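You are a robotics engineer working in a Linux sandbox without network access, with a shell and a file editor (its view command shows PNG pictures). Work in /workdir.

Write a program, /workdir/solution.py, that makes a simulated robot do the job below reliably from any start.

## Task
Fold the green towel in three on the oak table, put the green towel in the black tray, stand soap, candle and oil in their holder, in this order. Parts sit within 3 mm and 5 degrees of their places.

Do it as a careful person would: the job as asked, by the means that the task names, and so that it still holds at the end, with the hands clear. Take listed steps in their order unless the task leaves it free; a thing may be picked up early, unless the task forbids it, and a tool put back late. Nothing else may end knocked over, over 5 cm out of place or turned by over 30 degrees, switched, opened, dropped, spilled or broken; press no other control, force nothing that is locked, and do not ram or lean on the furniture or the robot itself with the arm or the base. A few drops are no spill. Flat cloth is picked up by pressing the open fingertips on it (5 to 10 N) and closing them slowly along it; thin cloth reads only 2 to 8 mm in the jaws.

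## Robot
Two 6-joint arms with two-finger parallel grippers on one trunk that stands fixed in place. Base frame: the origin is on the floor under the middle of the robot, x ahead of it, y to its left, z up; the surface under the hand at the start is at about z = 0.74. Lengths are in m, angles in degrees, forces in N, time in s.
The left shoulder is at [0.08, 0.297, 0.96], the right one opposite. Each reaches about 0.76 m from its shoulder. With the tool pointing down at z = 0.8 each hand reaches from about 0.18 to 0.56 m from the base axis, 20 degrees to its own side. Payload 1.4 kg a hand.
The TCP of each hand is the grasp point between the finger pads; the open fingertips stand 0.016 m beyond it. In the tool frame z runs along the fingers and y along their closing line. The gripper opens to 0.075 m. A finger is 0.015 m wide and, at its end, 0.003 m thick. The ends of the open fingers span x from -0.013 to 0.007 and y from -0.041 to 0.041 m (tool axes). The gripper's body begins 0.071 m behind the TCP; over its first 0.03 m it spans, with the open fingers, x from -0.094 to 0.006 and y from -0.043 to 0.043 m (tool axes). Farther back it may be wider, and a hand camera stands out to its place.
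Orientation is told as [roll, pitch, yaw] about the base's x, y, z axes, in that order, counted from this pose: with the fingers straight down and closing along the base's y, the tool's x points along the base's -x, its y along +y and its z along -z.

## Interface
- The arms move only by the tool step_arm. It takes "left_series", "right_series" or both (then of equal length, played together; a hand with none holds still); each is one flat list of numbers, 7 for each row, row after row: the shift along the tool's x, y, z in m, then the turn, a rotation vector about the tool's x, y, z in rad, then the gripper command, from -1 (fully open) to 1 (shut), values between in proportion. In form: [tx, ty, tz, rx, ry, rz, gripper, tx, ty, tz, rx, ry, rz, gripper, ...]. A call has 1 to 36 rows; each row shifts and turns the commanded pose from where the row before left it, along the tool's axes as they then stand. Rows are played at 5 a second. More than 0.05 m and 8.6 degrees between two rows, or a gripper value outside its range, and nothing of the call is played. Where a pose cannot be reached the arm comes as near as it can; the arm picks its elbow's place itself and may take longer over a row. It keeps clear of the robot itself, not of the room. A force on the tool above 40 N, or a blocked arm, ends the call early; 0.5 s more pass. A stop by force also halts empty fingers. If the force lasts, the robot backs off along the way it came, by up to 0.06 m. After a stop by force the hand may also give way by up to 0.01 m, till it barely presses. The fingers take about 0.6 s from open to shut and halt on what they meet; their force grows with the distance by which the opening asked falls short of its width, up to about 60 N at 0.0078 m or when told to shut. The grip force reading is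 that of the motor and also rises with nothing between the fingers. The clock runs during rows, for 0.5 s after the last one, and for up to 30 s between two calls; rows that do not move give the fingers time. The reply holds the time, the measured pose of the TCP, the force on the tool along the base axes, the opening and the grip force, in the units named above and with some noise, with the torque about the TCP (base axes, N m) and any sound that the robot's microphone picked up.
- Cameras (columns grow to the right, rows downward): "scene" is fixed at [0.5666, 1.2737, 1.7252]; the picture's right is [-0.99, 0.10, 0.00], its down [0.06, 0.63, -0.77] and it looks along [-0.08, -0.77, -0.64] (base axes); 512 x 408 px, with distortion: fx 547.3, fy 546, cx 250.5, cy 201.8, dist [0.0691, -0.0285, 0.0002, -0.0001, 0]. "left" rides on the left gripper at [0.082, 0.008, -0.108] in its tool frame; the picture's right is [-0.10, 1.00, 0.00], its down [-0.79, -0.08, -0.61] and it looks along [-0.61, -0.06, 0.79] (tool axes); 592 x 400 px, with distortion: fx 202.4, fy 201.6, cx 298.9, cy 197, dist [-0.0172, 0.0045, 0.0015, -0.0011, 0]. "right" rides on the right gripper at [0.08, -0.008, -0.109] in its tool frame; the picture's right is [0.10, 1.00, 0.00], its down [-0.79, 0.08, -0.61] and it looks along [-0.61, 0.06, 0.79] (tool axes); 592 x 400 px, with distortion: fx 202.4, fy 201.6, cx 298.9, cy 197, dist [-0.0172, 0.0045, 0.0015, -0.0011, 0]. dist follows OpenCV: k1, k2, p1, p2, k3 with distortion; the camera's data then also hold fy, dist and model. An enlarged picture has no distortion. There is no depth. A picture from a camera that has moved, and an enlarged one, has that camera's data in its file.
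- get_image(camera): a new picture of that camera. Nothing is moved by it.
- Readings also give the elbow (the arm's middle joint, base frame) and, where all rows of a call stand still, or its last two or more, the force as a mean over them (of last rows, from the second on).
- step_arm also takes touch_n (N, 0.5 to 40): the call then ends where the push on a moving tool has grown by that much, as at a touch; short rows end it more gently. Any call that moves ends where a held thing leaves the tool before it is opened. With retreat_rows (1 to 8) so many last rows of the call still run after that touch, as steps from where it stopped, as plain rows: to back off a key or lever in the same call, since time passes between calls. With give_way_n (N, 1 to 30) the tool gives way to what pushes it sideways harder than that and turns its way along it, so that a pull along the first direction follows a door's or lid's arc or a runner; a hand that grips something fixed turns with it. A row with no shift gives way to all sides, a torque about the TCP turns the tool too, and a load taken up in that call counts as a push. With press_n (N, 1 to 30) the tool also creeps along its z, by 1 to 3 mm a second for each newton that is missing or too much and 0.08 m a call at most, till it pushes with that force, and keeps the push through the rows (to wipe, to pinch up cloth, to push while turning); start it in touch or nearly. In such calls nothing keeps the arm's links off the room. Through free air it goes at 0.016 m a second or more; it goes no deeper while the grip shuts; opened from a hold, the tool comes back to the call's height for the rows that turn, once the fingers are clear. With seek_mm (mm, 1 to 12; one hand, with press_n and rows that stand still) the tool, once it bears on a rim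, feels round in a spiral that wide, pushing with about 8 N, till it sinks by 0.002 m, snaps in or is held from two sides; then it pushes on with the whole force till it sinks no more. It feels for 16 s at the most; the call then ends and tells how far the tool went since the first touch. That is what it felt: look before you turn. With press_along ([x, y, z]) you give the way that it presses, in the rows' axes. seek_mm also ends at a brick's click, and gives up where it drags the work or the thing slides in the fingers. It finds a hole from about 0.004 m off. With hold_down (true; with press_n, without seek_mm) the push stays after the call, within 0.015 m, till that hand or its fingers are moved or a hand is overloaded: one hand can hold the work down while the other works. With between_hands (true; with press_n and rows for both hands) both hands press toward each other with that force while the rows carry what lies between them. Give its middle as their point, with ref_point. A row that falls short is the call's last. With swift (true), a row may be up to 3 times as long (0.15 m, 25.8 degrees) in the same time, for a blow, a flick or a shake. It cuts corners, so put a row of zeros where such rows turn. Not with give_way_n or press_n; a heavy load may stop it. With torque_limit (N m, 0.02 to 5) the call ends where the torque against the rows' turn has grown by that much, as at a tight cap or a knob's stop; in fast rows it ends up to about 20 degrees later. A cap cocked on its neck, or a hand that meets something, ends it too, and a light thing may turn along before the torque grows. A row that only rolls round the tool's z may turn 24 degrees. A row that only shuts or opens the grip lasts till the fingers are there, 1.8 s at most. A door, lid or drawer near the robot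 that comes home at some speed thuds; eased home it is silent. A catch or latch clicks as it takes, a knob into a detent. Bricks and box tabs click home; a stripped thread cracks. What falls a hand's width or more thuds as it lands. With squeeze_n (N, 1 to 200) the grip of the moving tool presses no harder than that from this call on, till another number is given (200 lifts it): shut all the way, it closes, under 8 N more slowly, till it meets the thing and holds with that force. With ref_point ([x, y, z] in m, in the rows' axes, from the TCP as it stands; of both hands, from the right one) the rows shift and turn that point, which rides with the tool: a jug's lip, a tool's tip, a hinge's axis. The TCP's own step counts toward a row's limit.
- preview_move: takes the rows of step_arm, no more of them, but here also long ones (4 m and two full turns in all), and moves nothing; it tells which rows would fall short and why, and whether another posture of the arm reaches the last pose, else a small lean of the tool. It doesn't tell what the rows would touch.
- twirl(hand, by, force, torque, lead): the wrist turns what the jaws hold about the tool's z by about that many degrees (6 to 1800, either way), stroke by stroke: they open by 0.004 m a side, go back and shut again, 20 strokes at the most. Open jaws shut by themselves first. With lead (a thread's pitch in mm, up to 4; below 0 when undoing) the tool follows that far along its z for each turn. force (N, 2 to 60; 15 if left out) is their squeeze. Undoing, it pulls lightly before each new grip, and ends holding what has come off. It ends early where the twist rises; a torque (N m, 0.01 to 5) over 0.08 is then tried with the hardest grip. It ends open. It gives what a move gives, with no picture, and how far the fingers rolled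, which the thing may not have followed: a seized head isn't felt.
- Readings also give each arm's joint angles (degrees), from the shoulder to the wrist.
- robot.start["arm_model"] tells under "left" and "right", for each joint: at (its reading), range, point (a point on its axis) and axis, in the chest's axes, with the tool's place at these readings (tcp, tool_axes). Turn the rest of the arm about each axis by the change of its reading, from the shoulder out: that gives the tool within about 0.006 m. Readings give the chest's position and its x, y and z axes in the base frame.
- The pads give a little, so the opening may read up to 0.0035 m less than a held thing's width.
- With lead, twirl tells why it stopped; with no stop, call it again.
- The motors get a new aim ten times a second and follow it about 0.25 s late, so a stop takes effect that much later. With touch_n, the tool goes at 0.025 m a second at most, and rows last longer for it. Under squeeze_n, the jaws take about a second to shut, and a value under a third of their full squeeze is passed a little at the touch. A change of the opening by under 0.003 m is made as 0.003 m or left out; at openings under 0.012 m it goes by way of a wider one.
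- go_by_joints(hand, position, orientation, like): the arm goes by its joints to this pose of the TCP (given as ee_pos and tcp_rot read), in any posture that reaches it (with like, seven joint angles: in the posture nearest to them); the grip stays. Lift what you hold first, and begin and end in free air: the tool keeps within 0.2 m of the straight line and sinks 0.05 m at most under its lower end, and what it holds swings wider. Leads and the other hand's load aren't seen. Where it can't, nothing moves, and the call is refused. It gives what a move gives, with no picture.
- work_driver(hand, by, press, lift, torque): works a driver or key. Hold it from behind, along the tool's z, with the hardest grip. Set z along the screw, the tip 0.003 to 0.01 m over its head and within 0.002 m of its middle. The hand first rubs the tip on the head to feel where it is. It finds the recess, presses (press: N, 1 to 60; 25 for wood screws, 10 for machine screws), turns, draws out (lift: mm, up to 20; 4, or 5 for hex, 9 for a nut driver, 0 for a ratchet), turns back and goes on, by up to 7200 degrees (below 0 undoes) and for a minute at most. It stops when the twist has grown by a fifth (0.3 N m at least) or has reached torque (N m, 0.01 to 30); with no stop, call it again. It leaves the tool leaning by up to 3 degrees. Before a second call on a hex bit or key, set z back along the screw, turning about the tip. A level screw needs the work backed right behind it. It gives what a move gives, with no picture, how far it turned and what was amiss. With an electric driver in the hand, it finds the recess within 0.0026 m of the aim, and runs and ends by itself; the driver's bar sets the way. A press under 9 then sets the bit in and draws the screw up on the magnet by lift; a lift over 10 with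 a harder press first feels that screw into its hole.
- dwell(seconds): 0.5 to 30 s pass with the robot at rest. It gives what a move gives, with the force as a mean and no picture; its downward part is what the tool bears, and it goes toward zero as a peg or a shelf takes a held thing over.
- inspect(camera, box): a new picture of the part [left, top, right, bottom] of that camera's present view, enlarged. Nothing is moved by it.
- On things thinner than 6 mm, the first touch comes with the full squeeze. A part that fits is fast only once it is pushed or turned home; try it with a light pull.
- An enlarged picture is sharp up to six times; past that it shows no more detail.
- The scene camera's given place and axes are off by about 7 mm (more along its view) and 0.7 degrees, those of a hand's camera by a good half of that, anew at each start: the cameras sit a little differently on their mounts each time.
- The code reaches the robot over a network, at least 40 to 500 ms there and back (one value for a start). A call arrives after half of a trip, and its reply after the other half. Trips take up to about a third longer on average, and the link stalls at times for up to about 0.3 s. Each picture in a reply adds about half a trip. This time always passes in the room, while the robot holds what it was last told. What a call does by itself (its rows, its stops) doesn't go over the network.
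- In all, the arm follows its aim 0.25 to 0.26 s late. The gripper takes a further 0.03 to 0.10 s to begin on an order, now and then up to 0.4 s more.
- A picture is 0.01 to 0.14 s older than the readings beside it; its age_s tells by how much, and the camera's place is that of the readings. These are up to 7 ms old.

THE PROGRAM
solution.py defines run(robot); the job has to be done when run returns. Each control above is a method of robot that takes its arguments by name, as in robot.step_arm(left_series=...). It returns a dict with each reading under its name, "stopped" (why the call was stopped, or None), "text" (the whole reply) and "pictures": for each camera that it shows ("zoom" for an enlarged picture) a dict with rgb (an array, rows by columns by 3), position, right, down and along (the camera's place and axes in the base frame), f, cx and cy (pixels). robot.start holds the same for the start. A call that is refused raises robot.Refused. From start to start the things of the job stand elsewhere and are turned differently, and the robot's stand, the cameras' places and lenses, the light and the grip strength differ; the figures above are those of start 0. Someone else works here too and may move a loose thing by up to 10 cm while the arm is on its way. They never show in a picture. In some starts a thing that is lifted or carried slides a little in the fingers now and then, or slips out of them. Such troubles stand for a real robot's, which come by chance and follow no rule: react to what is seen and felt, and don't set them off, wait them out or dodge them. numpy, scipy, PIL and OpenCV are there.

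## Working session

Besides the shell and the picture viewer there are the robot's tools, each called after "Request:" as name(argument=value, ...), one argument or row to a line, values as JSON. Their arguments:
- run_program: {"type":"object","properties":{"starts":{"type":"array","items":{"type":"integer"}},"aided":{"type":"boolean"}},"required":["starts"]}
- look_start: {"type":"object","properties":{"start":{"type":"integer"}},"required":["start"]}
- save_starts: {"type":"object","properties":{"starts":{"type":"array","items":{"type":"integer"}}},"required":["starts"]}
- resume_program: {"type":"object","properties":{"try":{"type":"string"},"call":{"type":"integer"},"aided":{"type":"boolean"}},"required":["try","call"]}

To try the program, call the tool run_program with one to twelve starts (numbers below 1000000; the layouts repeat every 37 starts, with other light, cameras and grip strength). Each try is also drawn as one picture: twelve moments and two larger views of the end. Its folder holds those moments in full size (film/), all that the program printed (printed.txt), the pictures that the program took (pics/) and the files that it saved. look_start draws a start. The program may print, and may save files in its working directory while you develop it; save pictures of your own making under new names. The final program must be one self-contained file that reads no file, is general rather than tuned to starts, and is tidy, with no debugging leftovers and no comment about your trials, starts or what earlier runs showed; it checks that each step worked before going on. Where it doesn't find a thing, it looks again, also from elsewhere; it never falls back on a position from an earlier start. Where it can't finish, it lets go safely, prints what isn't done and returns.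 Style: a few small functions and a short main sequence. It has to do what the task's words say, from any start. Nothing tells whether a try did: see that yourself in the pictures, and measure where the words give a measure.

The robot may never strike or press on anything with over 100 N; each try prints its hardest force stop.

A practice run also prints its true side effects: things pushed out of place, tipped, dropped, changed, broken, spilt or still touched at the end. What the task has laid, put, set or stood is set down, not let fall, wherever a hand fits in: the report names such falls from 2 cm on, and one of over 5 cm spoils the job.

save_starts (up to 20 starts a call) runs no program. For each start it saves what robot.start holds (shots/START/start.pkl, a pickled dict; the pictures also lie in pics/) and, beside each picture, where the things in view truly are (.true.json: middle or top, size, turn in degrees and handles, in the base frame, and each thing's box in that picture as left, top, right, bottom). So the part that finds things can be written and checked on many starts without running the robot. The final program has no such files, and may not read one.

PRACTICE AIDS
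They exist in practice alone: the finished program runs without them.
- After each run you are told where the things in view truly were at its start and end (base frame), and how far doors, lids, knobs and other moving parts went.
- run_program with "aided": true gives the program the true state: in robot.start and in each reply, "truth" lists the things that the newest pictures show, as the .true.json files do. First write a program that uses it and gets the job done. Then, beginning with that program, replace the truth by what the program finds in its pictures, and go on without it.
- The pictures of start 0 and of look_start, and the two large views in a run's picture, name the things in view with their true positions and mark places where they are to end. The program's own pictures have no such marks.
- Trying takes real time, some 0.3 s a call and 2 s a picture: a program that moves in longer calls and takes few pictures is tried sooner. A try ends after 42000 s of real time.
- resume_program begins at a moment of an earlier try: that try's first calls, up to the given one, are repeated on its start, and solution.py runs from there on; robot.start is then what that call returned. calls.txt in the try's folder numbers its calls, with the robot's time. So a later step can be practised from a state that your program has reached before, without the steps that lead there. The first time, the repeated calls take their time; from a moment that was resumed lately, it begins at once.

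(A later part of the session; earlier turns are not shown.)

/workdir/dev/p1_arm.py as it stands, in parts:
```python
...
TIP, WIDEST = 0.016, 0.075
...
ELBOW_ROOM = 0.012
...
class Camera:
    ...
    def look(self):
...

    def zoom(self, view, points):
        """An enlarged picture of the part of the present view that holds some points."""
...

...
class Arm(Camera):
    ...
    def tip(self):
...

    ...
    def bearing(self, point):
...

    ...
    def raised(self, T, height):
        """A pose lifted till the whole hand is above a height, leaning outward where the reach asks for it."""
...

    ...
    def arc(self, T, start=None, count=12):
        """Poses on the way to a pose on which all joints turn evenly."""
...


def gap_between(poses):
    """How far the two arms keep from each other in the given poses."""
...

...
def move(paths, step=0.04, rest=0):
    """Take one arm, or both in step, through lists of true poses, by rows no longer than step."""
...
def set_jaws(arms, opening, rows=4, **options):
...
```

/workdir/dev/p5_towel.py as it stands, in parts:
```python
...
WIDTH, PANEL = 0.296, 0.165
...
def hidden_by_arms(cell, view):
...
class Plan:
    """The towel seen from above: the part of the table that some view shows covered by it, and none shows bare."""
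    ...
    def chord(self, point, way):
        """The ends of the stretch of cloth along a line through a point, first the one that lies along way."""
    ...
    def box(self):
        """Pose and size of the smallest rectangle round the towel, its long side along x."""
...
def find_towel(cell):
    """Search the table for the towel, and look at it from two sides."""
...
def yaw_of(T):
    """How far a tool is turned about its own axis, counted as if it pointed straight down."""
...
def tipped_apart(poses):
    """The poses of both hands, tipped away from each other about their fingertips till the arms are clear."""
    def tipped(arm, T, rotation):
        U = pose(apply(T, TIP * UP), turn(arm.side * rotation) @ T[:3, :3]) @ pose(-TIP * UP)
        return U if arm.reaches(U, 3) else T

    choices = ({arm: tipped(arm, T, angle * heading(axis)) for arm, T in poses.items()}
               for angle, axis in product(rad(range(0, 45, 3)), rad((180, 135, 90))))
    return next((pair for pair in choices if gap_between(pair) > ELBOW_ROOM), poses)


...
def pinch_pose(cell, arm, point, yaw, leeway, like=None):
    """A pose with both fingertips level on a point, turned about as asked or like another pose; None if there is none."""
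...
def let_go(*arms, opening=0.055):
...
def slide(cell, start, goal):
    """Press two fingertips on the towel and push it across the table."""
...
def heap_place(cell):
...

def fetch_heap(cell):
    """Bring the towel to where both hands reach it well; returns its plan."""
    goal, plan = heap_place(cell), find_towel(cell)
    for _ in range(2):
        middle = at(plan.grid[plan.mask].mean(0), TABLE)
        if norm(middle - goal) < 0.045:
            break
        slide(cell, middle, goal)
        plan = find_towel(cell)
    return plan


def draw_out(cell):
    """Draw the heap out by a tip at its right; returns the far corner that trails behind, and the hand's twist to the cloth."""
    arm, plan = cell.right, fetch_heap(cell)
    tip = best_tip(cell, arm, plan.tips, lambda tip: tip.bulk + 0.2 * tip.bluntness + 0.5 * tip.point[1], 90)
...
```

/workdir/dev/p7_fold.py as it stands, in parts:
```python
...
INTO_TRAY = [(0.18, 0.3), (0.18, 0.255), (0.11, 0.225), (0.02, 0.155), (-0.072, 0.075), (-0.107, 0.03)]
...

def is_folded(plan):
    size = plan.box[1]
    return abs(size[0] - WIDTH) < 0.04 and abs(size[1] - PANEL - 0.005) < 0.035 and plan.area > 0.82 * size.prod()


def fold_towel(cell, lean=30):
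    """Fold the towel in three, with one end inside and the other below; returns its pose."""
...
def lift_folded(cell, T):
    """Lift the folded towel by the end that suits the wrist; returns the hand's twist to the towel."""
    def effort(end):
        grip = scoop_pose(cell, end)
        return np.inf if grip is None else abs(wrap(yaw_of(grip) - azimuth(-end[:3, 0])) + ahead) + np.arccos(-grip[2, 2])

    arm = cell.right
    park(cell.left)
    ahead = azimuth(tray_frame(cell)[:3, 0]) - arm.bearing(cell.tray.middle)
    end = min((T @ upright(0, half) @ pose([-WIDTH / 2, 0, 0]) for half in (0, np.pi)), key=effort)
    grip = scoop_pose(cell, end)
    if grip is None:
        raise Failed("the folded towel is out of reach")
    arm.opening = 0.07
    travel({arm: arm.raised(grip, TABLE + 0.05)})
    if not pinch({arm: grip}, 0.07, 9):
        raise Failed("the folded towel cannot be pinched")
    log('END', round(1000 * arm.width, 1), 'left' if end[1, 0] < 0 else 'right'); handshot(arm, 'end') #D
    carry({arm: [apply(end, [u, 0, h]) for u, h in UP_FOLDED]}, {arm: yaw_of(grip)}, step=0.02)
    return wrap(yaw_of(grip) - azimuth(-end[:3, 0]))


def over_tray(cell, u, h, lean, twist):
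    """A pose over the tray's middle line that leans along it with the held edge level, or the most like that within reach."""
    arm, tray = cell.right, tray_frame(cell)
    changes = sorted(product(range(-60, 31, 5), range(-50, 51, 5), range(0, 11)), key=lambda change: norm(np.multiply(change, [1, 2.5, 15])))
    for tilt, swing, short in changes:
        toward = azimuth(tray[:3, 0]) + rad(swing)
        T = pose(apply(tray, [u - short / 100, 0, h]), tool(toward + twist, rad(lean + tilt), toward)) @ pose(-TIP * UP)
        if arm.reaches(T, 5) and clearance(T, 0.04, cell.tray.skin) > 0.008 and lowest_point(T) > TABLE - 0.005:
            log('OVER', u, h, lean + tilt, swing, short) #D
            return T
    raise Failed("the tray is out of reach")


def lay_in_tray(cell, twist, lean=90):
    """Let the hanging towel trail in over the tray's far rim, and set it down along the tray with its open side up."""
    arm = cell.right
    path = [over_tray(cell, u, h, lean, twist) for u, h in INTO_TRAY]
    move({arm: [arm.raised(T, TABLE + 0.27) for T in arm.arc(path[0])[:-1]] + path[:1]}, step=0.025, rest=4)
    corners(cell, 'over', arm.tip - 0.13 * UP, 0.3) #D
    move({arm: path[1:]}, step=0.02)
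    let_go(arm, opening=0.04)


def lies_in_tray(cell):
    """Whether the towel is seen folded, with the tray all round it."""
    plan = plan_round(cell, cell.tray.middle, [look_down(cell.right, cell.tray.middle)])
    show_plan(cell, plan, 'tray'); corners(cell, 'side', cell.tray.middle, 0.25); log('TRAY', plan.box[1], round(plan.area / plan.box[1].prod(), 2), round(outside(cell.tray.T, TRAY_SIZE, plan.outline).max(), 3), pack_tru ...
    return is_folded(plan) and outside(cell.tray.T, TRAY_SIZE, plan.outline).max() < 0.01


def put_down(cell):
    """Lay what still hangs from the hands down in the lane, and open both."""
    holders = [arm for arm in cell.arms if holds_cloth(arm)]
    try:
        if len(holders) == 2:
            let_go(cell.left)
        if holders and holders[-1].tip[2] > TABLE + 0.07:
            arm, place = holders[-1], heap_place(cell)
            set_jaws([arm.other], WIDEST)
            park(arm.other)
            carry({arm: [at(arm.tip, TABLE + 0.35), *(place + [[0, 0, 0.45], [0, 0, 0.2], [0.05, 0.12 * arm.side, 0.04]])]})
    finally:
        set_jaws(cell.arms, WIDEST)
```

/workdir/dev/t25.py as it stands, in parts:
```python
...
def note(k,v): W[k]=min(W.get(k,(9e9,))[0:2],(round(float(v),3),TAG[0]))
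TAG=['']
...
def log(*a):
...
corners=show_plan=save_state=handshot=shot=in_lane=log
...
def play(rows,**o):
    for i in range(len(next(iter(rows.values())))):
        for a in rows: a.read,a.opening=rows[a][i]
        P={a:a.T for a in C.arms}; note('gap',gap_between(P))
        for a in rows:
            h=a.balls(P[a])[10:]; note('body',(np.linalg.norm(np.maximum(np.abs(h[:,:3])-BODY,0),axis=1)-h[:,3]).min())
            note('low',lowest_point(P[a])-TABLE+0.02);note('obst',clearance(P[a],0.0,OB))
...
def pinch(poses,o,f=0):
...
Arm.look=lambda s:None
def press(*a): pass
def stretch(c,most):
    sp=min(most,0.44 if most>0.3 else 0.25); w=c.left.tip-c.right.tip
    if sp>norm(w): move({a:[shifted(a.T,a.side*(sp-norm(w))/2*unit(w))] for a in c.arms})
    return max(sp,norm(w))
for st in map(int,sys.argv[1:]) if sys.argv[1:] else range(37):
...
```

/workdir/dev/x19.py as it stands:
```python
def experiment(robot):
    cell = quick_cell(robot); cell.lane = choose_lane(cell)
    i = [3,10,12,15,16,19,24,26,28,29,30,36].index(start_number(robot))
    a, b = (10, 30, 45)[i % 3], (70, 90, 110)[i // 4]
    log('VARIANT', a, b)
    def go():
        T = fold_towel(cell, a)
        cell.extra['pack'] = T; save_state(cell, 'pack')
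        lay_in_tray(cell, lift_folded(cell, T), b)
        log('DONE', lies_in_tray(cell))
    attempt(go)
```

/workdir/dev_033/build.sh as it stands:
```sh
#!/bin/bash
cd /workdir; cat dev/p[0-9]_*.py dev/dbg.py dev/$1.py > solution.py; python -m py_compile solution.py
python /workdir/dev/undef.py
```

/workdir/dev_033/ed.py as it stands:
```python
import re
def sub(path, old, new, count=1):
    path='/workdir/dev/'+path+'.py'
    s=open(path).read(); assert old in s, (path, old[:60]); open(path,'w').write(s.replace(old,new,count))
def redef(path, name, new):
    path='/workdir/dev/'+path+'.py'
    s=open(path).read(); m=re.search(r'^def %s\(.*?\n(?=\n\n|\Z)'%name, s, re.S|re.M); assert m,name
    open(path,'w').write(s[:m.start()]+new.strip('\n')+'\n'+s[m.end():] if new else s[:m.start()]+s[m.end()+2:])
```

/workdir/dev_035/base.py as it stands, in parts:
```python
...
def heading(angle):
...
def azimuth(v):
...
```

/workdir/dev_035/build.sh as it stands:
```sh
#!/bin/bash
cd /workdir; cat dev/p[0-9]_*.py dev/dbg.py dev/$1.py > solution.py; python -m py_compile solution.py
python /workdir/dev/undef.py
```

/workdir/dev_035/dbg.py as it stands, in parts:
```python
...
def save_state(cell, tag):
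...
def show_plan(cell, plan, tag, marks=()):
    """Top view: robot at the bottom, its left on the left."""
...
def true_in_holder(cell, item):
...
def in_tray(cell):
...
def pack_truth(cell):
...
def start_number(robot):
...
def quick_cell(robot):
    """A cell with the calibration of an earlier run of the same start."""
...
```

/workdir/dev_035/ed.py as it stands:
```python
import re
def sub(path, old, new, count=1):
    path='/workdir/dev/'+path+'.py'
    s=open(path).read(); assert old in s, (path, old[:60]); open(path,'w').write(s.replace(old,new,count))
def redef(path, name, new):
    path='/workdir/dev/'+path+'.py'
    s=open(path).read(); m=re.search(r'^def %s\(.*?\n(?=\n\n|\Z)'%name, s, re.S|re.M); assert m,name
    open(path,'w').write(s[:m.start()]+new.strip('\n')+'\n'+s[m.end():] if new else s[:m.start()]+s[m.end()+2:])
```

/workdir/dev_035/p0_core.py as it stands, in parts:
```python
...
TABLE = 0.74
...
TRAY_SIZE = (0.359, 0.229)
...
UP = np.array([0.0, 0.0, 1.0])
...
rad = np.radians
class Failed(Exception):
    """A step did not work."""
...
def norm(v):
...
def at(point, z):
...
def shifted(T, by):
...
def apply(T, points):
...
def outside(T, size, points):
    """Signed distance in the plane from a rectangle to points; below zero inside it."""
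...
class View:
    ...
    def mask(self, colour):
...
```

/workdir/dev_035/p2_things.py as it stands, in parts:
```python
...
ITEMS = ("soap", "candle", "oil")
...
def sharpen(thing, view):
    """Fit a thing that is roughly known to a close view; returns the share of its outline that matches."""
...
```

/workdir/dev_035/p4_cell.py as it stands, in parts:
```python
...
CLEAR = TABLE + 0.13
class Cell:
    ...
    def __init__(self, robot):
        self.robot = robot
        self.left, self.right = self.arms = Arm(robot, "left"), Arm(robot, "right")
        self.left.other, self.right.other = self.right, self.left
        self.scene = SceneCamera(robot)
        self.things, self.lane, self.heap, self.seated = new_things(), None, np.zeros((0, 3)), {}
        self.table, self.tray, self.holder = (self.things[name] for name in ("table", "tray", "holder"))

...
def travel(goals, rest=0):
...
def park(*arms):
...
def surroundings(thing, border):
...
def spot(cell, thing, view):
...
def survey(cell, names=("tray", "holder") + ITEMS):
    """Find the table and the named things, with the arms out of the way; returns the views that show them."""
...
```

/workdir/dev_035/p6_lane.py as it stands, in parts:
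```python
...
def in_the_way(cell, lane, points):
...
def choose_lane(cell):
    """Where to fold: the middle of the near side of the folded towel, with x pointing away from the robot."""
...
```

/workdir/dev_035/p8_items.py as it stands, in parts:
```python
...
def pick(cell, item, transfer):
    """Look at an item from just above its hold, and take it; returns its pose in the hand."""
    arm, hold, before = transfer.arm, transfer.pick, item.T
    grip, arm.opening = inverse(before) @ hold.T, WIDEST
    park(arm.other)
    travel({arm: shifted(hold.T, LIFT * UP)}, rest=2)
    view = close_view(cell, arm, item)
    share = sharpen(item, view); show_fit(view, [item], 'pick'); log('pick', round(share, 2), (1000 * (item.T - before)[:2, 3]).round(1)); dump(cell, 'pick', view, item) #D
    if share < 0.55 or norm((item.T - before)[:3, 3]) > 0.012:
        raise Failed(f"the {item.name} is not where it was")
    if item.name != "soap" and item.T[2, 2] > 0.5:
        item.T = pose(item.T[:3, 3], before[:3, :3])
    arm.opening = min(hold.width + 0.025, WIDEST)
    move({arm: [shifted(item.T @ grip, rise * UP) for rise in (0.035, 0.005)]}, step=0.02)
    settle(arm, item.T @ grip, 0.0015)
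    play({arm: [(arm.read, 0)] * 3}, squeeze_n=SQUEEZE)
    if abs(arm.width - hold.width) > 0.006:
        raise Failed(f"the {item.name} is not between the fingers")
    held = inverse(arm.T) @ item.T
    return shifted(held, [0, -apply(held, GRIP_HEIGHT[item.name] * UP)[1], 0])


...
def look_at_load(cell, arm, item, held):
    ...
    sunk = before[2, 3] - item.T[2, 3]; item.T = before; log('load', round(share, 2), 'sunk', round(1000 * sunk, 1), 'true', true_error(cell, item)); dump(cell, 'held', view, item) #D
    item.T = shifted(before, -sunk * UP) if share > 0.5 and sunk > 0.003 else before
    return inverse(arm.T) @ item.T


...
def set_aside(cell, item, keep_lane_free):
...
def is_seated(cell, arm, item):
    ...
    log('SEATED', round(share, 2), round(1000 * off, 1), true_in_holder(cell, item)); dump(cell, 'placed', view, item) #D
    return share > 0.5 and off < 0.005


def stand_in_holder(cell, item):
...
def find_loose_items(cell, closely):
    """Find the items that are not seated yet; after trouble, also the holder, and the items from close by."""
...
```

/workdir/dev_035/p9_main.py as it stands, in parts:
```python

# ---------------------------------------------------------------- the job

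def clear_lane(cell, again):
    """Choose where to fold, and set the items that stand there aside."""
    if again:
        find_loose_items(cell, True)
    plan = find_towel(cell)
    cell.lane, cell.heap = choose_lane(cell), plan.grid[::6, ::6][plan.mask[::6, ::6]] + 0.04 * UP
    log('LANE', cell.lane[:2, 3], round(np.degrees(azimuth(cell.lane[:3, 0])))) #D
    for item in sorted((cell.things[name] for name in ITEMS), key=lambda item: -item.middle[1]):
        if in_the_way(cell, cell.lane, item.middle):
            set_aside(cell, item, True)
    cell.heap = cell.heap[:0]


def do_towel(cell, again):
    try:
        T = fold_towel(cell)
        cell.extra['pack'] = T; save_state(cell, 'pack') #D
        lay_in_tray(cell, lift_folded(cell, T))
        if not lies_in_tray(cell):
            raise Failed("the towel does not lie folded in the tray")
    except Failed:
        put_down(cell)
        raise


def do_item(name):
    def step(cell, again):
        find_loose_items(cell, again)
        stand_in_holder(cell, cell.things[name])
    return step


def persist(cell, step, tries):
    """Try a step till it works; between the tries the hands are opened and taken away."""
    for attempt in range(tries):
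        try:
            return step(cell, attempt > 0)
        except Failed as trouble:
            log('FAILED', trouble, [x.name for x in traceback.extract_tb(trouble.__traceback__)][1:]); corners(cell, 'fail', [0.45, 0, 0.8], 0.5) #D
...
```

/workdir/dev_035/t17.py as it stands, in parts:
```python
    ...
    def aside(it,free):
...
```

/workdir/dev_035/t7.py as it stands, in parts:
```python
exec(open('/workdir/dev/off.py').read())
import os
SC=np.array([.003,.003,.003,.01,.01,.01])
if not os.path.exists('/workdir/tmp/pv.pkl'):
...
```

```bash
cd /workdir/dev; python - <<'E'
from ed import *
sub('p7_fold','''    park(cell.left)
    ahead''','''    survey(cell, ["tray"])
    ahead''')
sub('p7_fold','''    travel({arm: arm.raised(grip, TABLE + 0.05)})
    if not pinch({arm: grip}, 0.07, 9):''','''    travel({arm: arm.raised(grip, TABLE + 0.095)}, rest=1)
    plan = Plan(cell, [arm.look()], end[:3, 3], 0.15)
    gap = (plan.chord(apply(end, [0.04, 0, 0]), end[:3, 0])[1] - end[:3, 3]) @ end[:3, 0]
    show_plan(cell, plan, 'scoop', [end[:3, 3]]); log('GAP', round(gap, 3)) #D
    if abs(gap) > 0.02 or outside(T, (WIDTH, PANEL), plan.outline).max() > 0.045:
        raise Failed("the folded towel is not where it was")
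    if not pinch({arm: shifted(grip, gap * end[:3, 0])}, 0.07, 9):''')
redef('p7_fold','lay_in_tray','''def tray_has_moved(cell):
    """Look whether the tray still stands where it stood; if not, find it anew."""
    before, view = cell.tray.T, cell.scene.look()
    close = cell.scene.zoom(view, surroundings(cell.tray, 0.12))
    close.hidden = (hidden_by_arms(cell, close) > 0) | close.mask("towel")
    share = sharpen(cell.tray, close)
    log('TRAYFIT', round(share, 2), (cell.tray.T - before)[:2, 3]) #D
    if share < 0.5 and spot(cell, cell.tray, close):
        share = sharpen(cell.tray, close)
    if share < 0.5 or norm((cell.tray.T - before)[:3, 3]) < 0.012:
        cell.tray.T = before
    return cell.tray.T is not before


def lay_in_tray(cell, twist, lean=45):
    """Let the hanging towel trail in over the tray's far rim, and set it down along the tray with its open side up."""
    arm = cell.right
    for _ in range(3):
        path = [over_tray(cell, u, h, lean, twist) for u, h in INTO_TRAY]
        move({arm: [arm.raised(T, TABLE + 0.27) for T in arm.arc(path[0])[:-1]] + path[:1]}, step=0.025, rest=2)
        if not tray_has_moved(cell):
            break
    corners(cell, 'over', arm.tip - 0.13 * UP, 0.3) #D
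    move({arm: path[1:]}, step=0.02)
    let_go(arm, opening=0.045)
''')
sub('p7_fold','range(-60, 31, 5), range(-50, 51, 5)','range(-50, 51, 5), range(-50, 51, 5)')
# take the heap out of the tray rather than pushing it
s=open('p7_fold.py').read(); i=s.index('def put_down'); pd=s[i:]; open('p7_fold.py','w').write(s[:i].rstrip('\n')+'\n')
sub('p5_towel','def fetch_heap(cell):',pd+'''

def take_from_tray(cell, point):
    arm = cell.right
    T = pinch_pose(cell, arm, point + 0.02 * UP, arm.bearing(point), 90)
    if T is None:
        raise Failed("the towel is out of reach")
    travel({arm: arm.raised(T, CLEAR)})
    pinch({arm: T}, 0.055)
    move({arm: [arm.raised(arm.T, CLEAR)]})
    put_down(cell)


def fetch_heap(cell):''')
redef('p5_towel','fetch_heap','''def fetch_heap(cell):
    """Bring the towel to where both hands reach it well; returns its plan."""
    goal, plan = heap_place(cell), find_towel(cell)
    for _ in range(3):
        points = plan.grid[plan.mask]
        middle = at(points[np.argmin(np.linalg.norm(points - points.mean(0), axis=1))], TABLE)
        if outside(cell.tray.T, TRAY_SIZE, middle) < 0.03:
            take_from_tray(cell, middle)
        elif norm(middle - goal) > max(0.045, 1.3 * plan.area):
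            slide(cell, middle, goal)
        else:
            break
        plan = find_towel(cell)
    return plan
''')
sub('p8_items','if share < 0.55 or','if share < 0.45 or')
sub('p8_items','return share > 0.5 and off < 0.005','return share > 0.3 and off < 0.0045')
sub('p8_items','share > 0.5 and sunk > 0.003','share > 0.5 and sunk > 0.005')
open('p9_main.py','w').write('''

# ---------------------------------------------------------------- the job

def clear_lane(cell, again):
    """Choose where to fold, and set the items that stand there aside."""
    if again:
        find_loose_items(cell, True)
    plan = find_towel(cell)
    cell.lane, cell.heap = choose_lane(cell), plan.grid[::6, ::6][plan.mask[::6, ::6]] + 0.04 * UP
    log('LANE', cell.lane[:2, 3], round(np.degrees(azimuth(cell.lane[:3, 0])))) #D
    for item in sorted((cell.things[name] for name in ITEMS), key=lambda item: -item.middle[1]):
        if in_the_way(cell, cell.lane, item.middle):
            set_aside(cell, item, True)
    cell.heap = cell.heap[:0]
    save_state(cell, 'clear') #D


def do_towel(cell, again):
    """Fold the towel, unless it still lies folded from the last try, and put it in the tray."""
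    try:
        plan = find_towel(cell) if cell.folded else None
        cell.folded = cell.folded and is_folded(plan) and outside(cell.tray.T, TRAY_SIZE, plan.outline).min() > 0
        T = plan.box[0] if cell.folded else fold_towel(cell)
        cell.folded = True
        cell.extra['pack'] = T; save_state(cell, 'pack') #D
        lay_in_tray(cell, lift_folded(cell, T), cell.extra.get('lean', 45))
        if not lies_in_tray(cell):
            raise Failed("the towel does not lie folded in the tray")
    except Failed as trouble:
        log('TROUBLE', trouble); corners(cell, 'fail', [0.45, 0, 0.8], 0.5) #D
        put_down(cell)
        raise


def do_item(name):
    def step(cell, again):
        find_loose_items(cell, again)
        stand_in_holder(cell, cell.things[name])
    return step


def persist(cell, step, tries):
    """Try a step till it works; between the tries the hands are opened and taken away."""
    for attempt in range(tries):
        try:
            return step(cell, attempt > 0)
        except Failed as trouble:
            log('FAILED', trouble, [x.name for x in traceback.extract_tb(trouble.__traceback__)][1:]) #D
            set_jaws(cell.arms, WIDEST, squeeze_n=200)
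            save_state(cell, 'fail') #D
    raise Failed("it failed too often")
''')
sub('p4_cell','        self.table, self.tray, self.holder','        self.folded = False\n        self.table, self.tray, self.holder')
redef('p7_fold','is_folded','''def is_folded(plan, leeway=0.03):
    size = plan.box[1]
    return np.abs(size - [WIDTH + 0.005, PANEL + 0.003]).max() < leeway and plan.area > (1 - 5 * leeway) * size.prod()
''')
sub('p7_fold','return is_folded(plan) and outside(cell.tray.T, TRAY_SIZE, plan.outline).max() < 0.01','return is_folded(plan, 0.05) and outside(cell.tray.T, TRAY_SIZE, plan.outline).max() < 0.018')
open('x20.py','w').write('''def experiment(robot):
    cell = quick_cell(robot)
    cell.extra['lean'] = (25, 40, 55)[start_number(robot) % 3]; log('VARIANT', cell.extra['lean'])
    if attempt(persist, cell, clear_lane, 4):
        attempt(persist, cell, do_towel, 4); save_state(cell, 'towel')
    for name in ITEMS: attempt(persist, cell, do_item(name), 4)
    park(*cell.arms); cell.scene.look()
    log('RESULT', [true_in_holder(cell, cell.things[n]) for n in ITEMS], pack_truth(cell), in_tray(cell))
''')
E
cd ..; dev/build.sh x20; python dev/t25.py 0 5 18 24 29 2>&1 | cut -c1-200
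```

```text
Traceback (most recent call last):
  File "/workdir/dev/t25.py", line 53, in <module>
    T('lift'); H=lift_folded(c,lane@upright([0.115,0,0],np.pi/2)); T('tray'); OV.clear(); lay_in_tray(c,H); out.append('%d %s %s'%(np.degrees(H),OV[1],OV[-1]))
                 ~~~~~~~~~~~^^^^^^^^^^^^^^^^^^^^^^^^^^^^^^^^^^^^^
  File "<string>", line 1587, in lift_folded
  File "<string>", line 957, in survey
  File "<string>", line 297, in look
AttributeError: 'Fake' object has no attribute 'get_image'
```

```bash
cd /workdir; python - <<'E'
s=open('dev/t25.py').read()
s=s.replace("def press(*a): pass","""def press(*a): pass
survey=press; tray_has_moved=press
class Plan:
    def __init__(s,c,v,m,h): s.m=m; s.outline=np.array([m])
    def chord(s,*a): return [s.m,s.m]""")
open('dev/t25.py','w').write(s)
E
python dev/t25.py 0 5 18 24 29 2>&1 | cut -c1-200; rm -rf dev_037; cp -r dev dev_037
```

```text
0 [0.34 0.03] 0 n1 d13 t0 t0 t7 y90 p23 p29 90 [45, 0, 0] [45, 0, 0] gap 0.0 line
5 [ 0.3  -0.26] 0 n2 d29 t0 t19 t0 y-90 p27 p17 90 [75, -5, 0] [55, -45, 0]
18 [ 0.3  -0.27] 0 n1 d24 t0 t7 t12 y-90 p29 p20 90 [60, 0, 0] [45, 0, 0] body -0.025 line
24 [ 0.33 -0.03] 0 n0 d7 t0 t0 t7 y80 p20 p29 90 [45, 0, 0] [0, 0, 0] gap -0.001 line
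29 [0.32 0.16] 0 n0 d7 t0 t0 t4 y90 p26 p23 89 [45, 0, 0] [10, 0, 0] obst 0.004 c0
```

```bash
cd /workdir; sed -i 's/^survey=press; /survey=lambda c,n:park(*c.arms); /' dev/t25.py; python - <<'E'
s=open('dev/t25.py').read()
s=s.replace("note('gap',gap_between(P))","note('gap',gap_between(P))\n        if TAG[0]==os.environ.get('TR'): print([(a.tip.round(2).tolist(),round(np.degrees(yaw_of(T))),(-T[:2,2]).round(2).tolist()) for a,T in P.items()],round(gap_between(P),3))")
open('dev/t25.py','w').write('import os\n'+s)
E
TR=line python dev/t25.py 24 2>&1 | cut -c1-200
```

```text
[([0.58, 0.02, 0.78], 18, [-0.38, 0.28]), ([0.35, -0.06, 0.75], 14, [-0.06, -0.1])] 0.017
[([0.58, 0.02, 0.79], 23, [-0.39, 0.35]), ([0.35, -0.06, 0.76], 19, [-0.0, -0.16])] 0.018
[([0.58, 0.02, 0.8], 29, [-0.39, 0.39]), ([0.35, -0.06, 0.77], 26, [-0.0, -0.21])] 0.019
[([0.58, 0.02, 0.8], 31, [-0.39, 0.29]), ([0.35, -0.06, 0.77], 31, [-0.08, -0.17])] 0.015
[([0.58, 0.02, 0.81], 34, [-0.37, 0.22]), ([0.35, -0.06, 0.78], 36, [-0.14, -0.14])] 0.017
[([0.58, 0.02, 0.82], 39, [-0.32, 0.27]), ([0.35, -0.06, 0.79], 40, [-0.12, -0.12])] 0.017
[([0.58, 0.02, 0.82], 43, [-0.31, 0.28]), ([0.35, -0.06, 0.79], 45, [-0.09, -0.08])] 0.013
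[([0.58, 0.02, 0.83], 46, [-0.35, 0.2]), ([0.35, -0.06, 0.8], 50, [-0.06, -0.01])] 0.013
[([0.58, 0.02, 0.84], 51, [-0.36, 0.19]), ([0.35, -0.06, 0.81], 57, [-0.01, -0.0])] 0.015
[([0.57, 0.03, 0.85], 56, [-0.32, 0.17]), ([0.35, -0.06, 0.82], 62, [-0.08, 0.0])] 0.017
[([0.55, 0.03, 0.86], 60, [-0.26, 0.17]), ([0.36, -0.07, 0.83], 65, [-0.14, -0.03])] 0.013
[([0.54, 0.04, 0.86], 63, [-0.22, 0.25]), ([0.37, -0.08, 0.84], 67, [-0.08, -0.14])] -0.001
[([0.53, 0.04, 0.86], 66, [-0.19, 0.33]), ([0.37, -0.09, 0.84], 69, [-0.01, -0.24])] 0.012
[([0.52, 0.05, 0.87], 69, [-0.12, 0.29]), ([0.38, -0.1, 0.85], 72, [0.0, -0.23])] 0.015
[([0.5, 0.06, 0.87], 73, [-0.05, 0.22]), ([0.39, -0.11, 0.86], 75, [0.0, -0.2])] 0.015
[([0.48, 0.07, 0.88], 77, [0.0, 0.15]), ([0.4, -0.12, 0.87], 80, [0.0, -0.15])] 0.019
[([0.46, 0.08, 0.89], 77, [0.0, 0.05]), ([0.42, -0.14, 0.89], 85, [0.0, -0.05])] 0.014
[([0.43, 0.09, 0.9], 77, [0.0, -0.0]), ([0.43, -0.15, 0.9], 90, [0.0, 0.0])] 0.029
[([0.43, 0.1, 0.9], 77, [0.0, -0.0]), ([0.43, -0.16, 0.9], 90, [0.0, 0.0])] 0.033
24 [ 0.33 -0.03] 0 n0 d7 t0 t0 t7 y80 p20 p29 90 [45, 0, 0] [0, 0, 0] gap -0.001 line
```

```bash
cd /workdir/dev; python - <<'E'
from ed import *
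sub('p5_towel','''    choices = ({arm: tipped(arm, T, angle * heading(axis)) for arm, T in poses.items()}
               for angle, axis in product(rad(range(0, 45, 3)), rad((180, 135, 90))))
    return next((pair for pair in choices if gap_between(pair) > ELBOW_ROOM), poses)
''','''    for angle, axis in product(rad(range(0, 45, 3)), rad((180, 135, 90))):
        best = max(best, {arm: tipped(arm, T, angle * heading(axis)) for arm, T in poses.items()}, key=gap_between)
        if gap_between(best) > 2 * ELBOW_ROOM:
            break
    return best
''')
sub('p5_towel','''    for angle, axis in product(rad(range(0, 45, 3))''','''    best = poses
    for angle, axis in product(rad(range(0, 45, 3))''')
E
cd ..; python dev/t25.py 0 24 2>&1 | cut -c1-200; dev/build.sh x20
```

```text
0 [0.34 0.03] 0 n1 d13 t0 t0 t7 y90 p23 p29 90 [45, 0, 0] [45, 0, 0]
24 [ 0.33 -0.03] 0 n0 d7 t0 t0 t7 y80 p20 p29 90 [45, 0, 0] [0, 0, 0]
```

Request:
run_program(
  starts=[0,1,2,4,5,6,7,9,11,14,18,20],
  aided=true,
)

```text
start 0: the program ran to its end; ended at 760 s after 433 calls; force stops 0; side effects: none; picture: runs/037_start0/film.png
truly, at the start (base frame, m): green towel middle [0.533, 0.028, 0.769], its own corners [[0.424, 0.092, 0.748], [0.53, 0.086, 0.743], [0.664, -0.047, 0.743], [0.528, 0.089, 0.75]], 19% lying open; oak table top [0.585, -0.03, 0.74], turned 90.0 degrees; guest tray top [0.512, -0.304, 0.745], turned -101.0 degrees; stone holder middle [0.608, 0.337, 0.755], turned -162.0 degrees; guest soap middle [0.3, 0.351, 0.77], turned -65.0 degrees; votive candle middle [0.37, 0.362, 0.767], turned -71.0 degrees; bath oil middle [0.349, 0.174, 0.782], turned -77.0 degrees; black tray middle [0.512, -0.304, 0.751], turned -101.0 degrees
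truly, at the end (base frame, m): green towel middle [0.519, 0.015, 0.754], its own corners [[0.629, -0.059, 0.743], [0.705, -0.048, 0.751], [0.366, 0.159, 0.743], [0.334, -0.086, 0.743]], 43% lying open; guest tray top [0.512, -0.304, 0.745], turned -101.0 degrees; stone holder middle [0.608, 0.337, 0.755], turned -162.0 degrees; guest soap middle [0.618, 0.303, 0.786], turned 17.0 degrees; votive candle middle [0.628, 0.365, 0.783], turned -39.0 degrees; bath oil middle [0.571, 0.346, 0.798], turned -75.0 degrees

start 1: the program ran to its end; ended at 0 s after 0 calls; force stops 0; side effects: none; picture: runs/037_start1/film.png
truly, at the start (base frame, m): green towel middle [0.487, -0.124, 0.762], its own corners [[0.392, -0.044, 0.748], [0.483, -0.071, 0.743], [0.611, -0.223, 0.743], [0.501, -0.063, 0.742]], 27% lying open; oak table top [0.535, -0.08, 0.74], turned 90.0 degrees; guest tray top [0.424, -0.364, 0.745], turned -96.0 degrees; stone holder middle [0.586, 0.298, 0.755], turned -123.0 degrees; guest soap middle [0.436, 0.409, 0.77], turned -66.0 degrees; votive candle middle [0.318, 0.108, 0.767], turned 79.0 degrees; bath oil middle [0.352, 0.379, 0.782], turned 115.0 degrees; black tray middle [0.424, -0.364, 0.751], turned -96.0 degrees; black pebble middle [0.36, 0.781, 0.748], turned -93.0 degrees; red pebble middle [0.445, 0.788, 0.749], turned -95.0 degrees
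truly, at the end (base frame, m): green towel middle [0.487, -0.124, 0.762], its own corners [[0.392, -0.044, 0.748], [0.483, -0.071, 0.743], [0.611, -0.223, 0.743], [0.501, -0.063, 0.742]], 27% lying open; oak table top [0.535, -0.08, 0.74], turned 90.0 degrees; guest tray top [0.424, -0.364, 0.745], turned -96.0 degrees; stone holder middle [0.586, 0.298, 0.755], turned -123.0 degrees; guest soap middle [0.436, 0.409, 0.77], turned -66.0 degrees; votive candle middle [0.318, 0.108, 0.767], turned 79.0 degrees; bath oil middle [0.352, 0.379, 0.782], turned 115.0 degrees; black tray middle [0.424, -0.364, 0.751], turned -96.0 degrees; black pebble middle [0.36, 0.781, 0.748], turned -93.0 degrees; red pebble middle [0.445, 0.788, 0.749], turned -95.0 degrees
EXC

start 2: the program ran to its end; ended at 0 s after 0 calls; force stops 0; side effects: none; picture: runs/037_start2/film.png
truly, at the start (base frame, m): green towel middle [0.449, -0.256, 0.768], its own corners [[0.366, -0.158, 0.749], [0.45, -0.19, 0.743], [0.549, -0.366, 0.745], [0.5, -0.192, 0.743]], 20% lying open; oak table top [0.485, -0.23, 0.74], turned 90.0 degrees; guest tray top [0.483, -0.527, 0.745], turned -81.0 degrees; stone holder middle [0.495, 0.221, 0.755], turned 19.0 degrees; guest soap middle [0.361, 0.308, 0.77], turned 167.0 degrees; votive candle middle [0.221, 0.019, 0.767], turned 157.0 degrees; bath oil middle [0.31, 0.051, 0.782], turned 117.0 degrees
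truly, at the end (base frame, m): green towel middle [0.449, -0.256, 0.768], its own corners [[0.366, -0.158, 0.749], [0.45, -0.19, 0.743], [0.549, -0.366, 0.745], [0.5, -0.192, 0.743]], 20% lying open; oak table top [0.485, -0.23, 0.74], turned 90.0 degrees; guest tray top [0.483, -0.527, 0.745], turned -81.0 degrees; stone holder middle [0.495, 0.221, 0.755], turned 19.0 degrees; guest soap middle [0.361, 0.308, 0.77], turned 167.0 degrees; votive candle middle [0.221, 0.019, 0.767], turned 157.0 degrees; bath oil middle [0.31, 0.051, 0.782], turned 117.0 degrees
EXC

start 4: the program ran to its end; ended at 669 s after 439 calls; force stops 0; side effects: none; picture: runs/037_start4/film.png
truly, at the start (base frame, m): green towel middle [0.45, -0.233, 0.769], its own corners [[0.353, -0.155, 0.745], [0.444, -0.173, 0.743], [0.565, -0.335, 0.743], [0.446, -0.179, 0.75]], 18% lying open; oak table top [0.485, -0.23, 0.74], turned 90.0 degrees; guest tray top [0.391, -0.51, 0.745], turned -76.0 degrees; stone holder middle [0.61, 0.078, 0.755], turned 145.0 degrees; guest soap middle [0.4, 0.297, 0.77], turned -114.0 degrees; votive candle middle [0.356, 0.04, 0.767], turned -137.0 degrees; bath oil middle [0.227, 0.203, 0.782], turned -74.0 degrees; black pebble middle [0.31, 0.631, 0.748], turned -93.0 degrees; red pebble middle [0.395, 0.638, 0.749], turned -95.0 degrees; candle cup middle [0.48, 0.63, 0.746], turned 90.0 degrees; black tray middle [0.391, -0.51, 0.751], turned -76.0 degrees; grey pebble middle [0.311, 0.774, 0.749], turned -86.0 degrees; candle cup middle [0.48, 0.71, 0.746], turned 90.0 degrees; white pebble middle [0.394, 0.785, 0.748], turned -84.0 degrees
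truly, at the end (base frame, m): green towel middle [0.388, -0.501, 0.754], its own corners [[0.546, -0.529, 0.754], [0.256, -0.597, 0.758], [0.248, -0.438, 0.771], [0.541, -0.422, 0.748]], 37% lying open; oak table top [0.485, -0.23, 0.74], turned 90.0 degrees; guest tray top [0.391, -0.51, 0.745], turned -76.0 degrees; stone holder middle [0.61, 0.079, 0.755], turned 145.0 degrees; guest soap middle [0.582, 0.055, 0.792], turned 143.0 degrees; votive candle middle [0.645, 0.079, 0.783], turned 178.0 degrees; bath oil middle [0.749, 0.137, 0.756], turned -11.0 degrees

start 5: the program ran to its end; ended at 0 s after 0 calls; force stops 0; side effects: none; picture: runs/037_start5/film.png
truly, at the start (base frame, m): green towel middle [0.397, -0.396, 0.767], its own corners [[0.335, -0.284, 0.748], [0.423, -0.357, 0.743], [0.445, -0.537, 0.747], [0.429, -0.342, 0.748]], 21% lying open; oak table top [0.485, -0.33, 0.74], turned 90.0 degrees; guest tray top [0.355, -0.763, 0.745], turned -83.0 degrees; stone holder middle [0.618, -0.02, 0.755], turned 7.0 degrees; guest soap middle [0.258, 0.164, 0.77], turned -63.0 degrees; votive candle middle [0.42, 0.029, 0.767], turned 154.0 degrees; bath oil middle [0.253, 0.029, 0.782], turned 84.0 degrees; black pebble middle [0.309, 0.531, 0.748], turned -93.0 degrees; red pebble middle [0.395, 0.538, 0.749], turned -95.0 degrees; candle cup middle [0.48, 0.53, 0.746], turned 90.0 degrees; candle cup middle [0.48, 0.61, 0.746], turned 90.0 degrees; grey pebble middle [0.31, 0.674, 0.749], turned -86.0 degrees; white pebble middle [0.394, 0.685, 0.748], turned -84.0 degrees; tea light middle [0.555, 0.61, 0.748], turned 90.0 degrees; yellow pebble middle [0.48, 0.706, 0.748], turned -88.0 degrees
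truly, at the end (base frame, m): green towel middle [0.397, -0.396, 0.767], its own corners [[0.335, -0.284, 0.748], [0.423, -0.357, 0.743], [0.445, -0.537, 0.747], [0.429, -0.342, 0.748]], 21% lying open; oak table top [0.485, -0.33, 0.74], turned 90.0 degrees; guest tray top [0.355, -0.763, 0.745], turned -83.0 degrees; stone holder middle [0.618, -0.02, 0.755], turned 7.0 degrees; guest soap middle [0.258, 0.164, 0.77], turned -63.0 degrees; votive candle middle [0.42, 0.029, 0.767], turned 154.0 degrees; bath oil middle [0.253, 0.029, 0.782], turned 84.0 degrees; black pebble middle [0.309, 0.531, 0.748], turned -93.0 degrees; red pebble middle [0.395, 0.538, 0.749], turned -95.0 degrees; candle cup middle [0.48, 0.53, 0.746], turned 90.0 degrees; candle cup middle [0.48, 0.61, 0.746], turned 90.0 degrees; grey pebble middle [0.31, 0.674, 0.749], turned -86.0 degrees; white pebble middle [0.394, 0.685, 0.748], turned -84.0 degrees; tea light middle [0.555, 0.61, 0.748], turned 90.0 degrees; yellow pebble middle [0.48, 0.706, 0.748], turned -88.0 degrees
EXC

start 6: the program ran to its end; ended at 0 s after 0 calls; force stops 0; side effects: none; picture: runs/037_start6/film.png
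truly, at the start (base frame, m): green towel middle [0.605, -0.077, 0.766], its own corners [[0.525, 0.022, 0.75], [0.62, -0.018, 0.743], [0.687, -0.197, 0.746], [0.606, 0.013, 0.743]], 19% lying open; guest tray top [0.557, -0.501, 0.745], turned -88.0 degrees; stone holder middle [0.418, 0.226, 0.755], turned 162.0 degrees; guest soap middle [0.451, 0.429, 0.77], turned 35.0 degrees; votive candle middle [0.47, 0.349, 0.767], turned 36.0 degrees; bath oil middle [0.495, 0.116, 0.782], turned -87.0 degrees; black pebble middle [0.459, 0.781, 0.748], turned -93.0 degrees; red pebble middle [0.545, 0.789, 0.749], turned -95.0 degrees
truly, at the end (base frame, m): green towel middle [0.605, -0.077, 0.766], its own corners [[0.525, 0.022, 0.75], [0.62, -0.018, 0.743], [0.687, -0.197, 0.746], [0.606, 0.013, 0.743]], 19% lying open; guest tray top [0.557, -0.501, 0.745], turned -88.0 degrees; stone holder middle [0.418, 0.226, 0.755], turned 162.0 degrees; guest soap middle [0.451, 0.429, 0.77], turned 35.0 degrees; votive candle middle [0.47, 0.349, 0.767], turned 36.0 degrees; bath oil middle [0.495, 0.116, 0.782], turned -87.0 degrees; black pebble middle [0.459, 0.781, 0.748], turned -93.0 degrees; red pebble middle [0.545, 0.789, 0.749], turned -95.0 degrees
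EXC

start 7: the program ran to its end; ended at 0 s after 0 calls; force stops 0; side effects: none; picture: runs/037_start7/film.png
truly, at the start (base frame, m): green towel middle [0.499, -0.104, 0.767], its own corners [[0.389, -0.048, 0.748], [0.488, -0.049, 0.743], [0.633, -0.169, 0.743], [0.49, -0.038, 0.743]], 20% lying open; oak table top [0.535, -0.08, 0.74], turned 90.0 degrees; guest tray top [0.41, -0.38, 0.745], turned -78.0 degrees; stone holder middle [0.416, 0.319, 0.755], turned 80.0 degrees; guest soap middle [0.458, 0.11, 0.77], turned 178.0 degrees; votive candle middle [0.263, 0.16, 0.767], turned 29.0 degrees; bath oil middle [0.318, 0.295, 0.782], turned 87.0 degrees; black tray middle [0.41, -0.38, 0.751], turned -78.0 degrees
truly, at the end (base frame, m): green towel middle [0.499, -0.104, 0.767], its own corners [[0.389, -0.048, 0.748], [0.488, -0.049, 0.743], [0.633, -0.169, 0.743], [0.49, -0.038, 0.743]], 20% lying open; oak table top [0.535, -0.08, 0.74], turned 90.0 degrees; guest tray top [0.41, -0.38, 0.745], turned -78.0 degrees; stone holder middle [0.416, 0.319, 0.755], turned 80.0 degrees; guest soap middle [0.458, 0.11, 0.77], turned 178.0 degrees; votive candle middle [0.263, 0.16, 0.767], turned 29.0 degrees; bath oil middle [0.318, 0.295, 0.782], turned 87.0 degrees; black tray middle [0.41, -0.38, 0.751], turned -78.0 degrees
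EXC

start 9: the program ran to its end; ended at 0 s after 0 calls; force stops 0; side effects: none; picture: runs/037_start9/film.png
truly, at the start (base frame, m): green towel middle [0.592, -0.071, 0.766], its own corners [[0.498, 0.009, 0.746], [0.585, -0.012, 0.743], [0.704, -0.171, 0.744], [0.615, -0.007, 0.743]], 20% lying open; guest tray top [0.53, -0.383, 0.745], turned -73.0 degrees; stone holder middle [0.738, 0.379, 0.755], turned -12.0 degrees; guest soap middle [0.537, 0.248, 0.77], turned 114.0 degrees; votive candle middle [0.373, 0.225, 0.767], turned -131.0 degrees; bath oil middle [0.512, 0.148, 0.782], turned -179.0 degrees; black pebble middle [0.459, 0.781, 0.748], turned -93.0 degrees
truly, at the end (base frame, m): green towel middle [0.592, -0.071, 0.766], its own corners [[0.498, 0.009, 0.746], [0.585, -0.012, 0.743], [0.704, -0.171, 0.744], [0.615, -0.007, 0.743]], 20% lying open; guest tray top [0.53, -0.383, 0.745], turned -73.0 degrees; stone holder middle [0.738, 0.379, 0.755], turned -12.0 degrees; guest soap middle [0.537, 0.248, 0.77], turned 114.0 degrees; votive candle middle [0.373, 0.225, 0.767], turned -131.0 degrees; bath oil middle [0.512, 0.148, 0.782], turned -179.0 degrees; black pebble middle [0.459, 0.781, 0.748], turned -93.0 degrees
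EXC

start 11: the program ran to its end; ended at 0 s after 0 calls; force stops 0; side effects: none; picture: runs/037_start11/film.png
truly, at the start (base frame, m): green towel middle [0.382, -0.141, 0.77], its own corners [[0.313, -0.024, 0.748], [0.412, -0.091, 0.743], [0.445, -0.27, 0.743], [0.434, -0.096, 0.753]], 19% lying open; oak table top [0.485, -0.13, 0.74], turned 90.0 degrees; guest tray top [0.46, -0.472, 0.745], turned -81.0 degrees; stone holder middle [0.561, 0.3, 0.755], turned -90.0 degrees; guest soap middle [0.314, 0.153, 0.77], turned 59.0 degrees; votive candle middle [0.432, 0.199, 0.767], turned -56.0 degrees; bath oil middle [0.393, 0.057, 0.782], turned -24.0 degrees; black tray middle [0.46, -0.472, 0.751], turned -81.0 degrees
truly, at the end (base frame, m): green towel middle [0.382, -0.141, 0.77], its own corners [[0.313, -0.024, 0.748], [0.412, -0.091, 0.743], [0.445, -0.27, 0.743], [0.434, -0.096, 0.753]], 19% lying open; oak table top [0.485, -0.13, 0.74], turned 90.0 degrees; guest tray top [0.46, -0.472, 0.745], turned -81.0 degrees; stone holder middle [0.561, 0.3, 0.755], turned -90.0 degrees; guest soap middle [0.314, 0.153, 0.77], turned 59.0 degrees; votive candle middle [0.432, 0.199, 0.767], turned -56.0 degrees; bath oil middle [0.393, 0.057, 0.782], turned -24.0 degrees; black tray middle [0.46, -0.472, 0.751], turned -81.0 degrees
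EXC

start 14: the program ran to its end; ended at 0 s after 0 calls; force stops 0; side effects: none; picture: runs/037_start14/film.png
truly, at the start (base frame, m): green towel middle [0.451, -0.462, 0.771], its own corners [[0.401, -0.348, 0.745], [0.481, -0.419, 0.743], [0.513, -0.597, 0.743], [0.479, -0.404, 0.752]], 17% lying open; oak table top [0.535, -0.38, 0.74], turned 90.0 degrees; guest tray top [0.488, -0.755, 0.745], turned -101.0 degrees; stone holder middle [0.401, 0.046, 0.755], turned 89.0 degrees; guest soap middle [0.356, -0.156, 0.77], turned -73.0 degrees; votive candle middle [0.472, -0.171, 0.767], turned -62.0 degrees; bath oil middle [0.218, -0.051, 0.782], turned 90.0 degrees
truly, at the end (base frame, m): green towel middle [0.451, -0.462, 0.771], its own corners [[0.401, -0.348, 0.745], [0.481, -0.419, 0.743], [0.513, -0.597, 0.743], [0.479, -0.404, 0.752]], 17% lying open; oak table top [0.535, -0.38, 0.74], turned 90.0 degrees; guest tray top [0.488, -0.755, 0.745], turned -101.0 degrees; stone holder middle [0.401, 0.046, 0.755], turned 89.0 degrees; guest soap middle [0.356, -0.156, 0.77], turned -73.0 degrees; votive candle middle [0.472, -0.171, 0.767], turned -62.0 degrees; bath oil middle [0.218, -0.051, 0.782], turned 90.0 degrees
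EXC

start 18: the program ran to its end; ended at 0 s after 0 calls; force stops 0; side effects: none; picture: runs/037_start18/film.png
truly, at the start (base frame, m): green towel middle [0.404, -0.349, 0.767], its own corners [[0.285, -0.282, 0.746], [0.391, -0.284, 0.743], [0.532, -0.421, 0.743], [0.428, -0.317, 0.743]], 20% lying open; oak table top [0.535, -0.33, 0.74], turned 90.0 degrees; guest tray top [0.478, -0.636, 0.745], turned -107.0 degrees; stone holder middle [0.59, -0.019, 0.755], turned 128.0 degrees; guest soap middle [0.365, 0.143, 0.77], turned 18.0 degrees; votive candle middle [0.322, -0.031, 0.767], turned 43.0 degrees; bath oil middle [0.368, 0.052, 0.782], turned 8.0 degrees; black pebble middle [0.36, 0.531, 0.748], turned -93.0 degrees; red pebble middle [0.445, 0.538, 0.749], turned -95.0 degrees; candle cup middle [0.53, 0.53, 0.746], turned 90.0 degrees; grey pebble middle [0.361, 0.674, 0.749], turned -86.0 degrees; candle cup middle [0.53, 0.61, 0.746], turned 90.0 degrees; white pebble middle [0.444, 0.685, 0.748], turned -84.0 degrees; black tray middle [0.478, -0.636, 0.751], turned -107.0 degrees; tea light middle [0.605, 0.61, 0.748], turned 90.0 degrees; yellow pebble middle [0.53, 0.706, 0.748], turned -88.0 degrees
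truly, at the end (base frame, m): green towel middle [0.404, -0.349, 0.767], its own corners [[0.285, -0.282, 0.746], [0.391, -0.284, 0.743], [0.532, -0.421, 0.743], [0.428, -0.317, 0.743]], 20% lying open; oak table top [0.535, -0.33, 0.74], turned 90.0 degrees; guest tray top [0.478, -0.636, 0.745], turned -107.0 degrees; stone holder middle [0.59, -0.019, 0.755], turned 128.0 degrees; guest soap middle [0.365, 0.143, 0.77], turned 18.0 degrees; votive candle middle [0.322, -0.031, 0.767], turned 43.0 degrees; bath oil middle [0.368, 0.052, 0.782], turned 8.0 degrees; black pebble middle [0.36, 0.531, 0.748], turned -93.0 degrees; red pebble middle [0.445, 0.538, 0.749], turned -95.0 degrees; candle cup middle [0.53, 0.53, 0.746], turned 90.0 degrees; grey pebble middle [0.361, 0.674, 0.749], turned -86.0 degrees; candle cup middle [0.53, 0.61, 0.746], turned 90.0 degrees; white pebble middle [0.444, 0.685, 0.748], turned -84.0 degrees; black tray middle [0.478, -0.636, 0.751], turned -107.0 degrees; tea light middle [0.605, 0.61, 0.748], turned 90.0 degrees; yellow pebble middle [0.53, 0.706, 0.748], turned -88.0 degrees
EXC

start 20: the program ran to its end; ended at 0 s after 0 calls; force stops 0; side effects: none; picture: runs/037_start20/film.png
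truly, at the start (base frame, m): green towel middle [0.535, -0.011, 0.767], its own corners [[0.423, 0.062, 0.757], [0.543, 0.038, 0.743], [0.638, -0.114, 0.743], [0.548, 0.044, 0.743]], 20% lying open; oak table top [0.585, -0.03, 0.74], turned 90.0 degrees; guest tray top [0.482, -0.352, 0.745], turned -103.0 degrees; stone holder middle [0.59, 0.181, 0.755], turned 109.0 degrees; guest soap middle [0.285, 0.407, 0.77], turned -149.0 degrees; votive candle middle [0.361, 0.151, 0.767], turned 83.0 degrees; bath oil middle [0.451, 0.228, 0.782], turned -89.0 degrees; black tray middle [0.482, -0.352, 0.751], turned -103.0 degrees
truly, at the end (base frame, m): green towel middle [0.535, -0.011, 0.767], its own corners [[0.423, 0.062, 0.757], [0.543, 0.038, 0.743], [0.638, -0.114, 0.743], [0.548, 0.044, 0.743]], 20% lying open; oak table top [0.585, -0.03, 0.74], turned 90.0 degrees; guest tray top [0.482, -0.352, 0.745], turned -103.0 degrees; stone holder middle [0.59, 0.181, 0.755], turned 109.0 degrees; guest soap middle [0.285, 0.407, 0.77], turned -149.0 degrees; votive candle middle [0.361, 0.151, 0.767], turned 83.0 degrees; bath oil middle [0.451, 0.228, 0.782], turned -89.0 degrees; black tray middle [0.482, -0.352, 0.751], turned -103.0 degrees
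EXC
```

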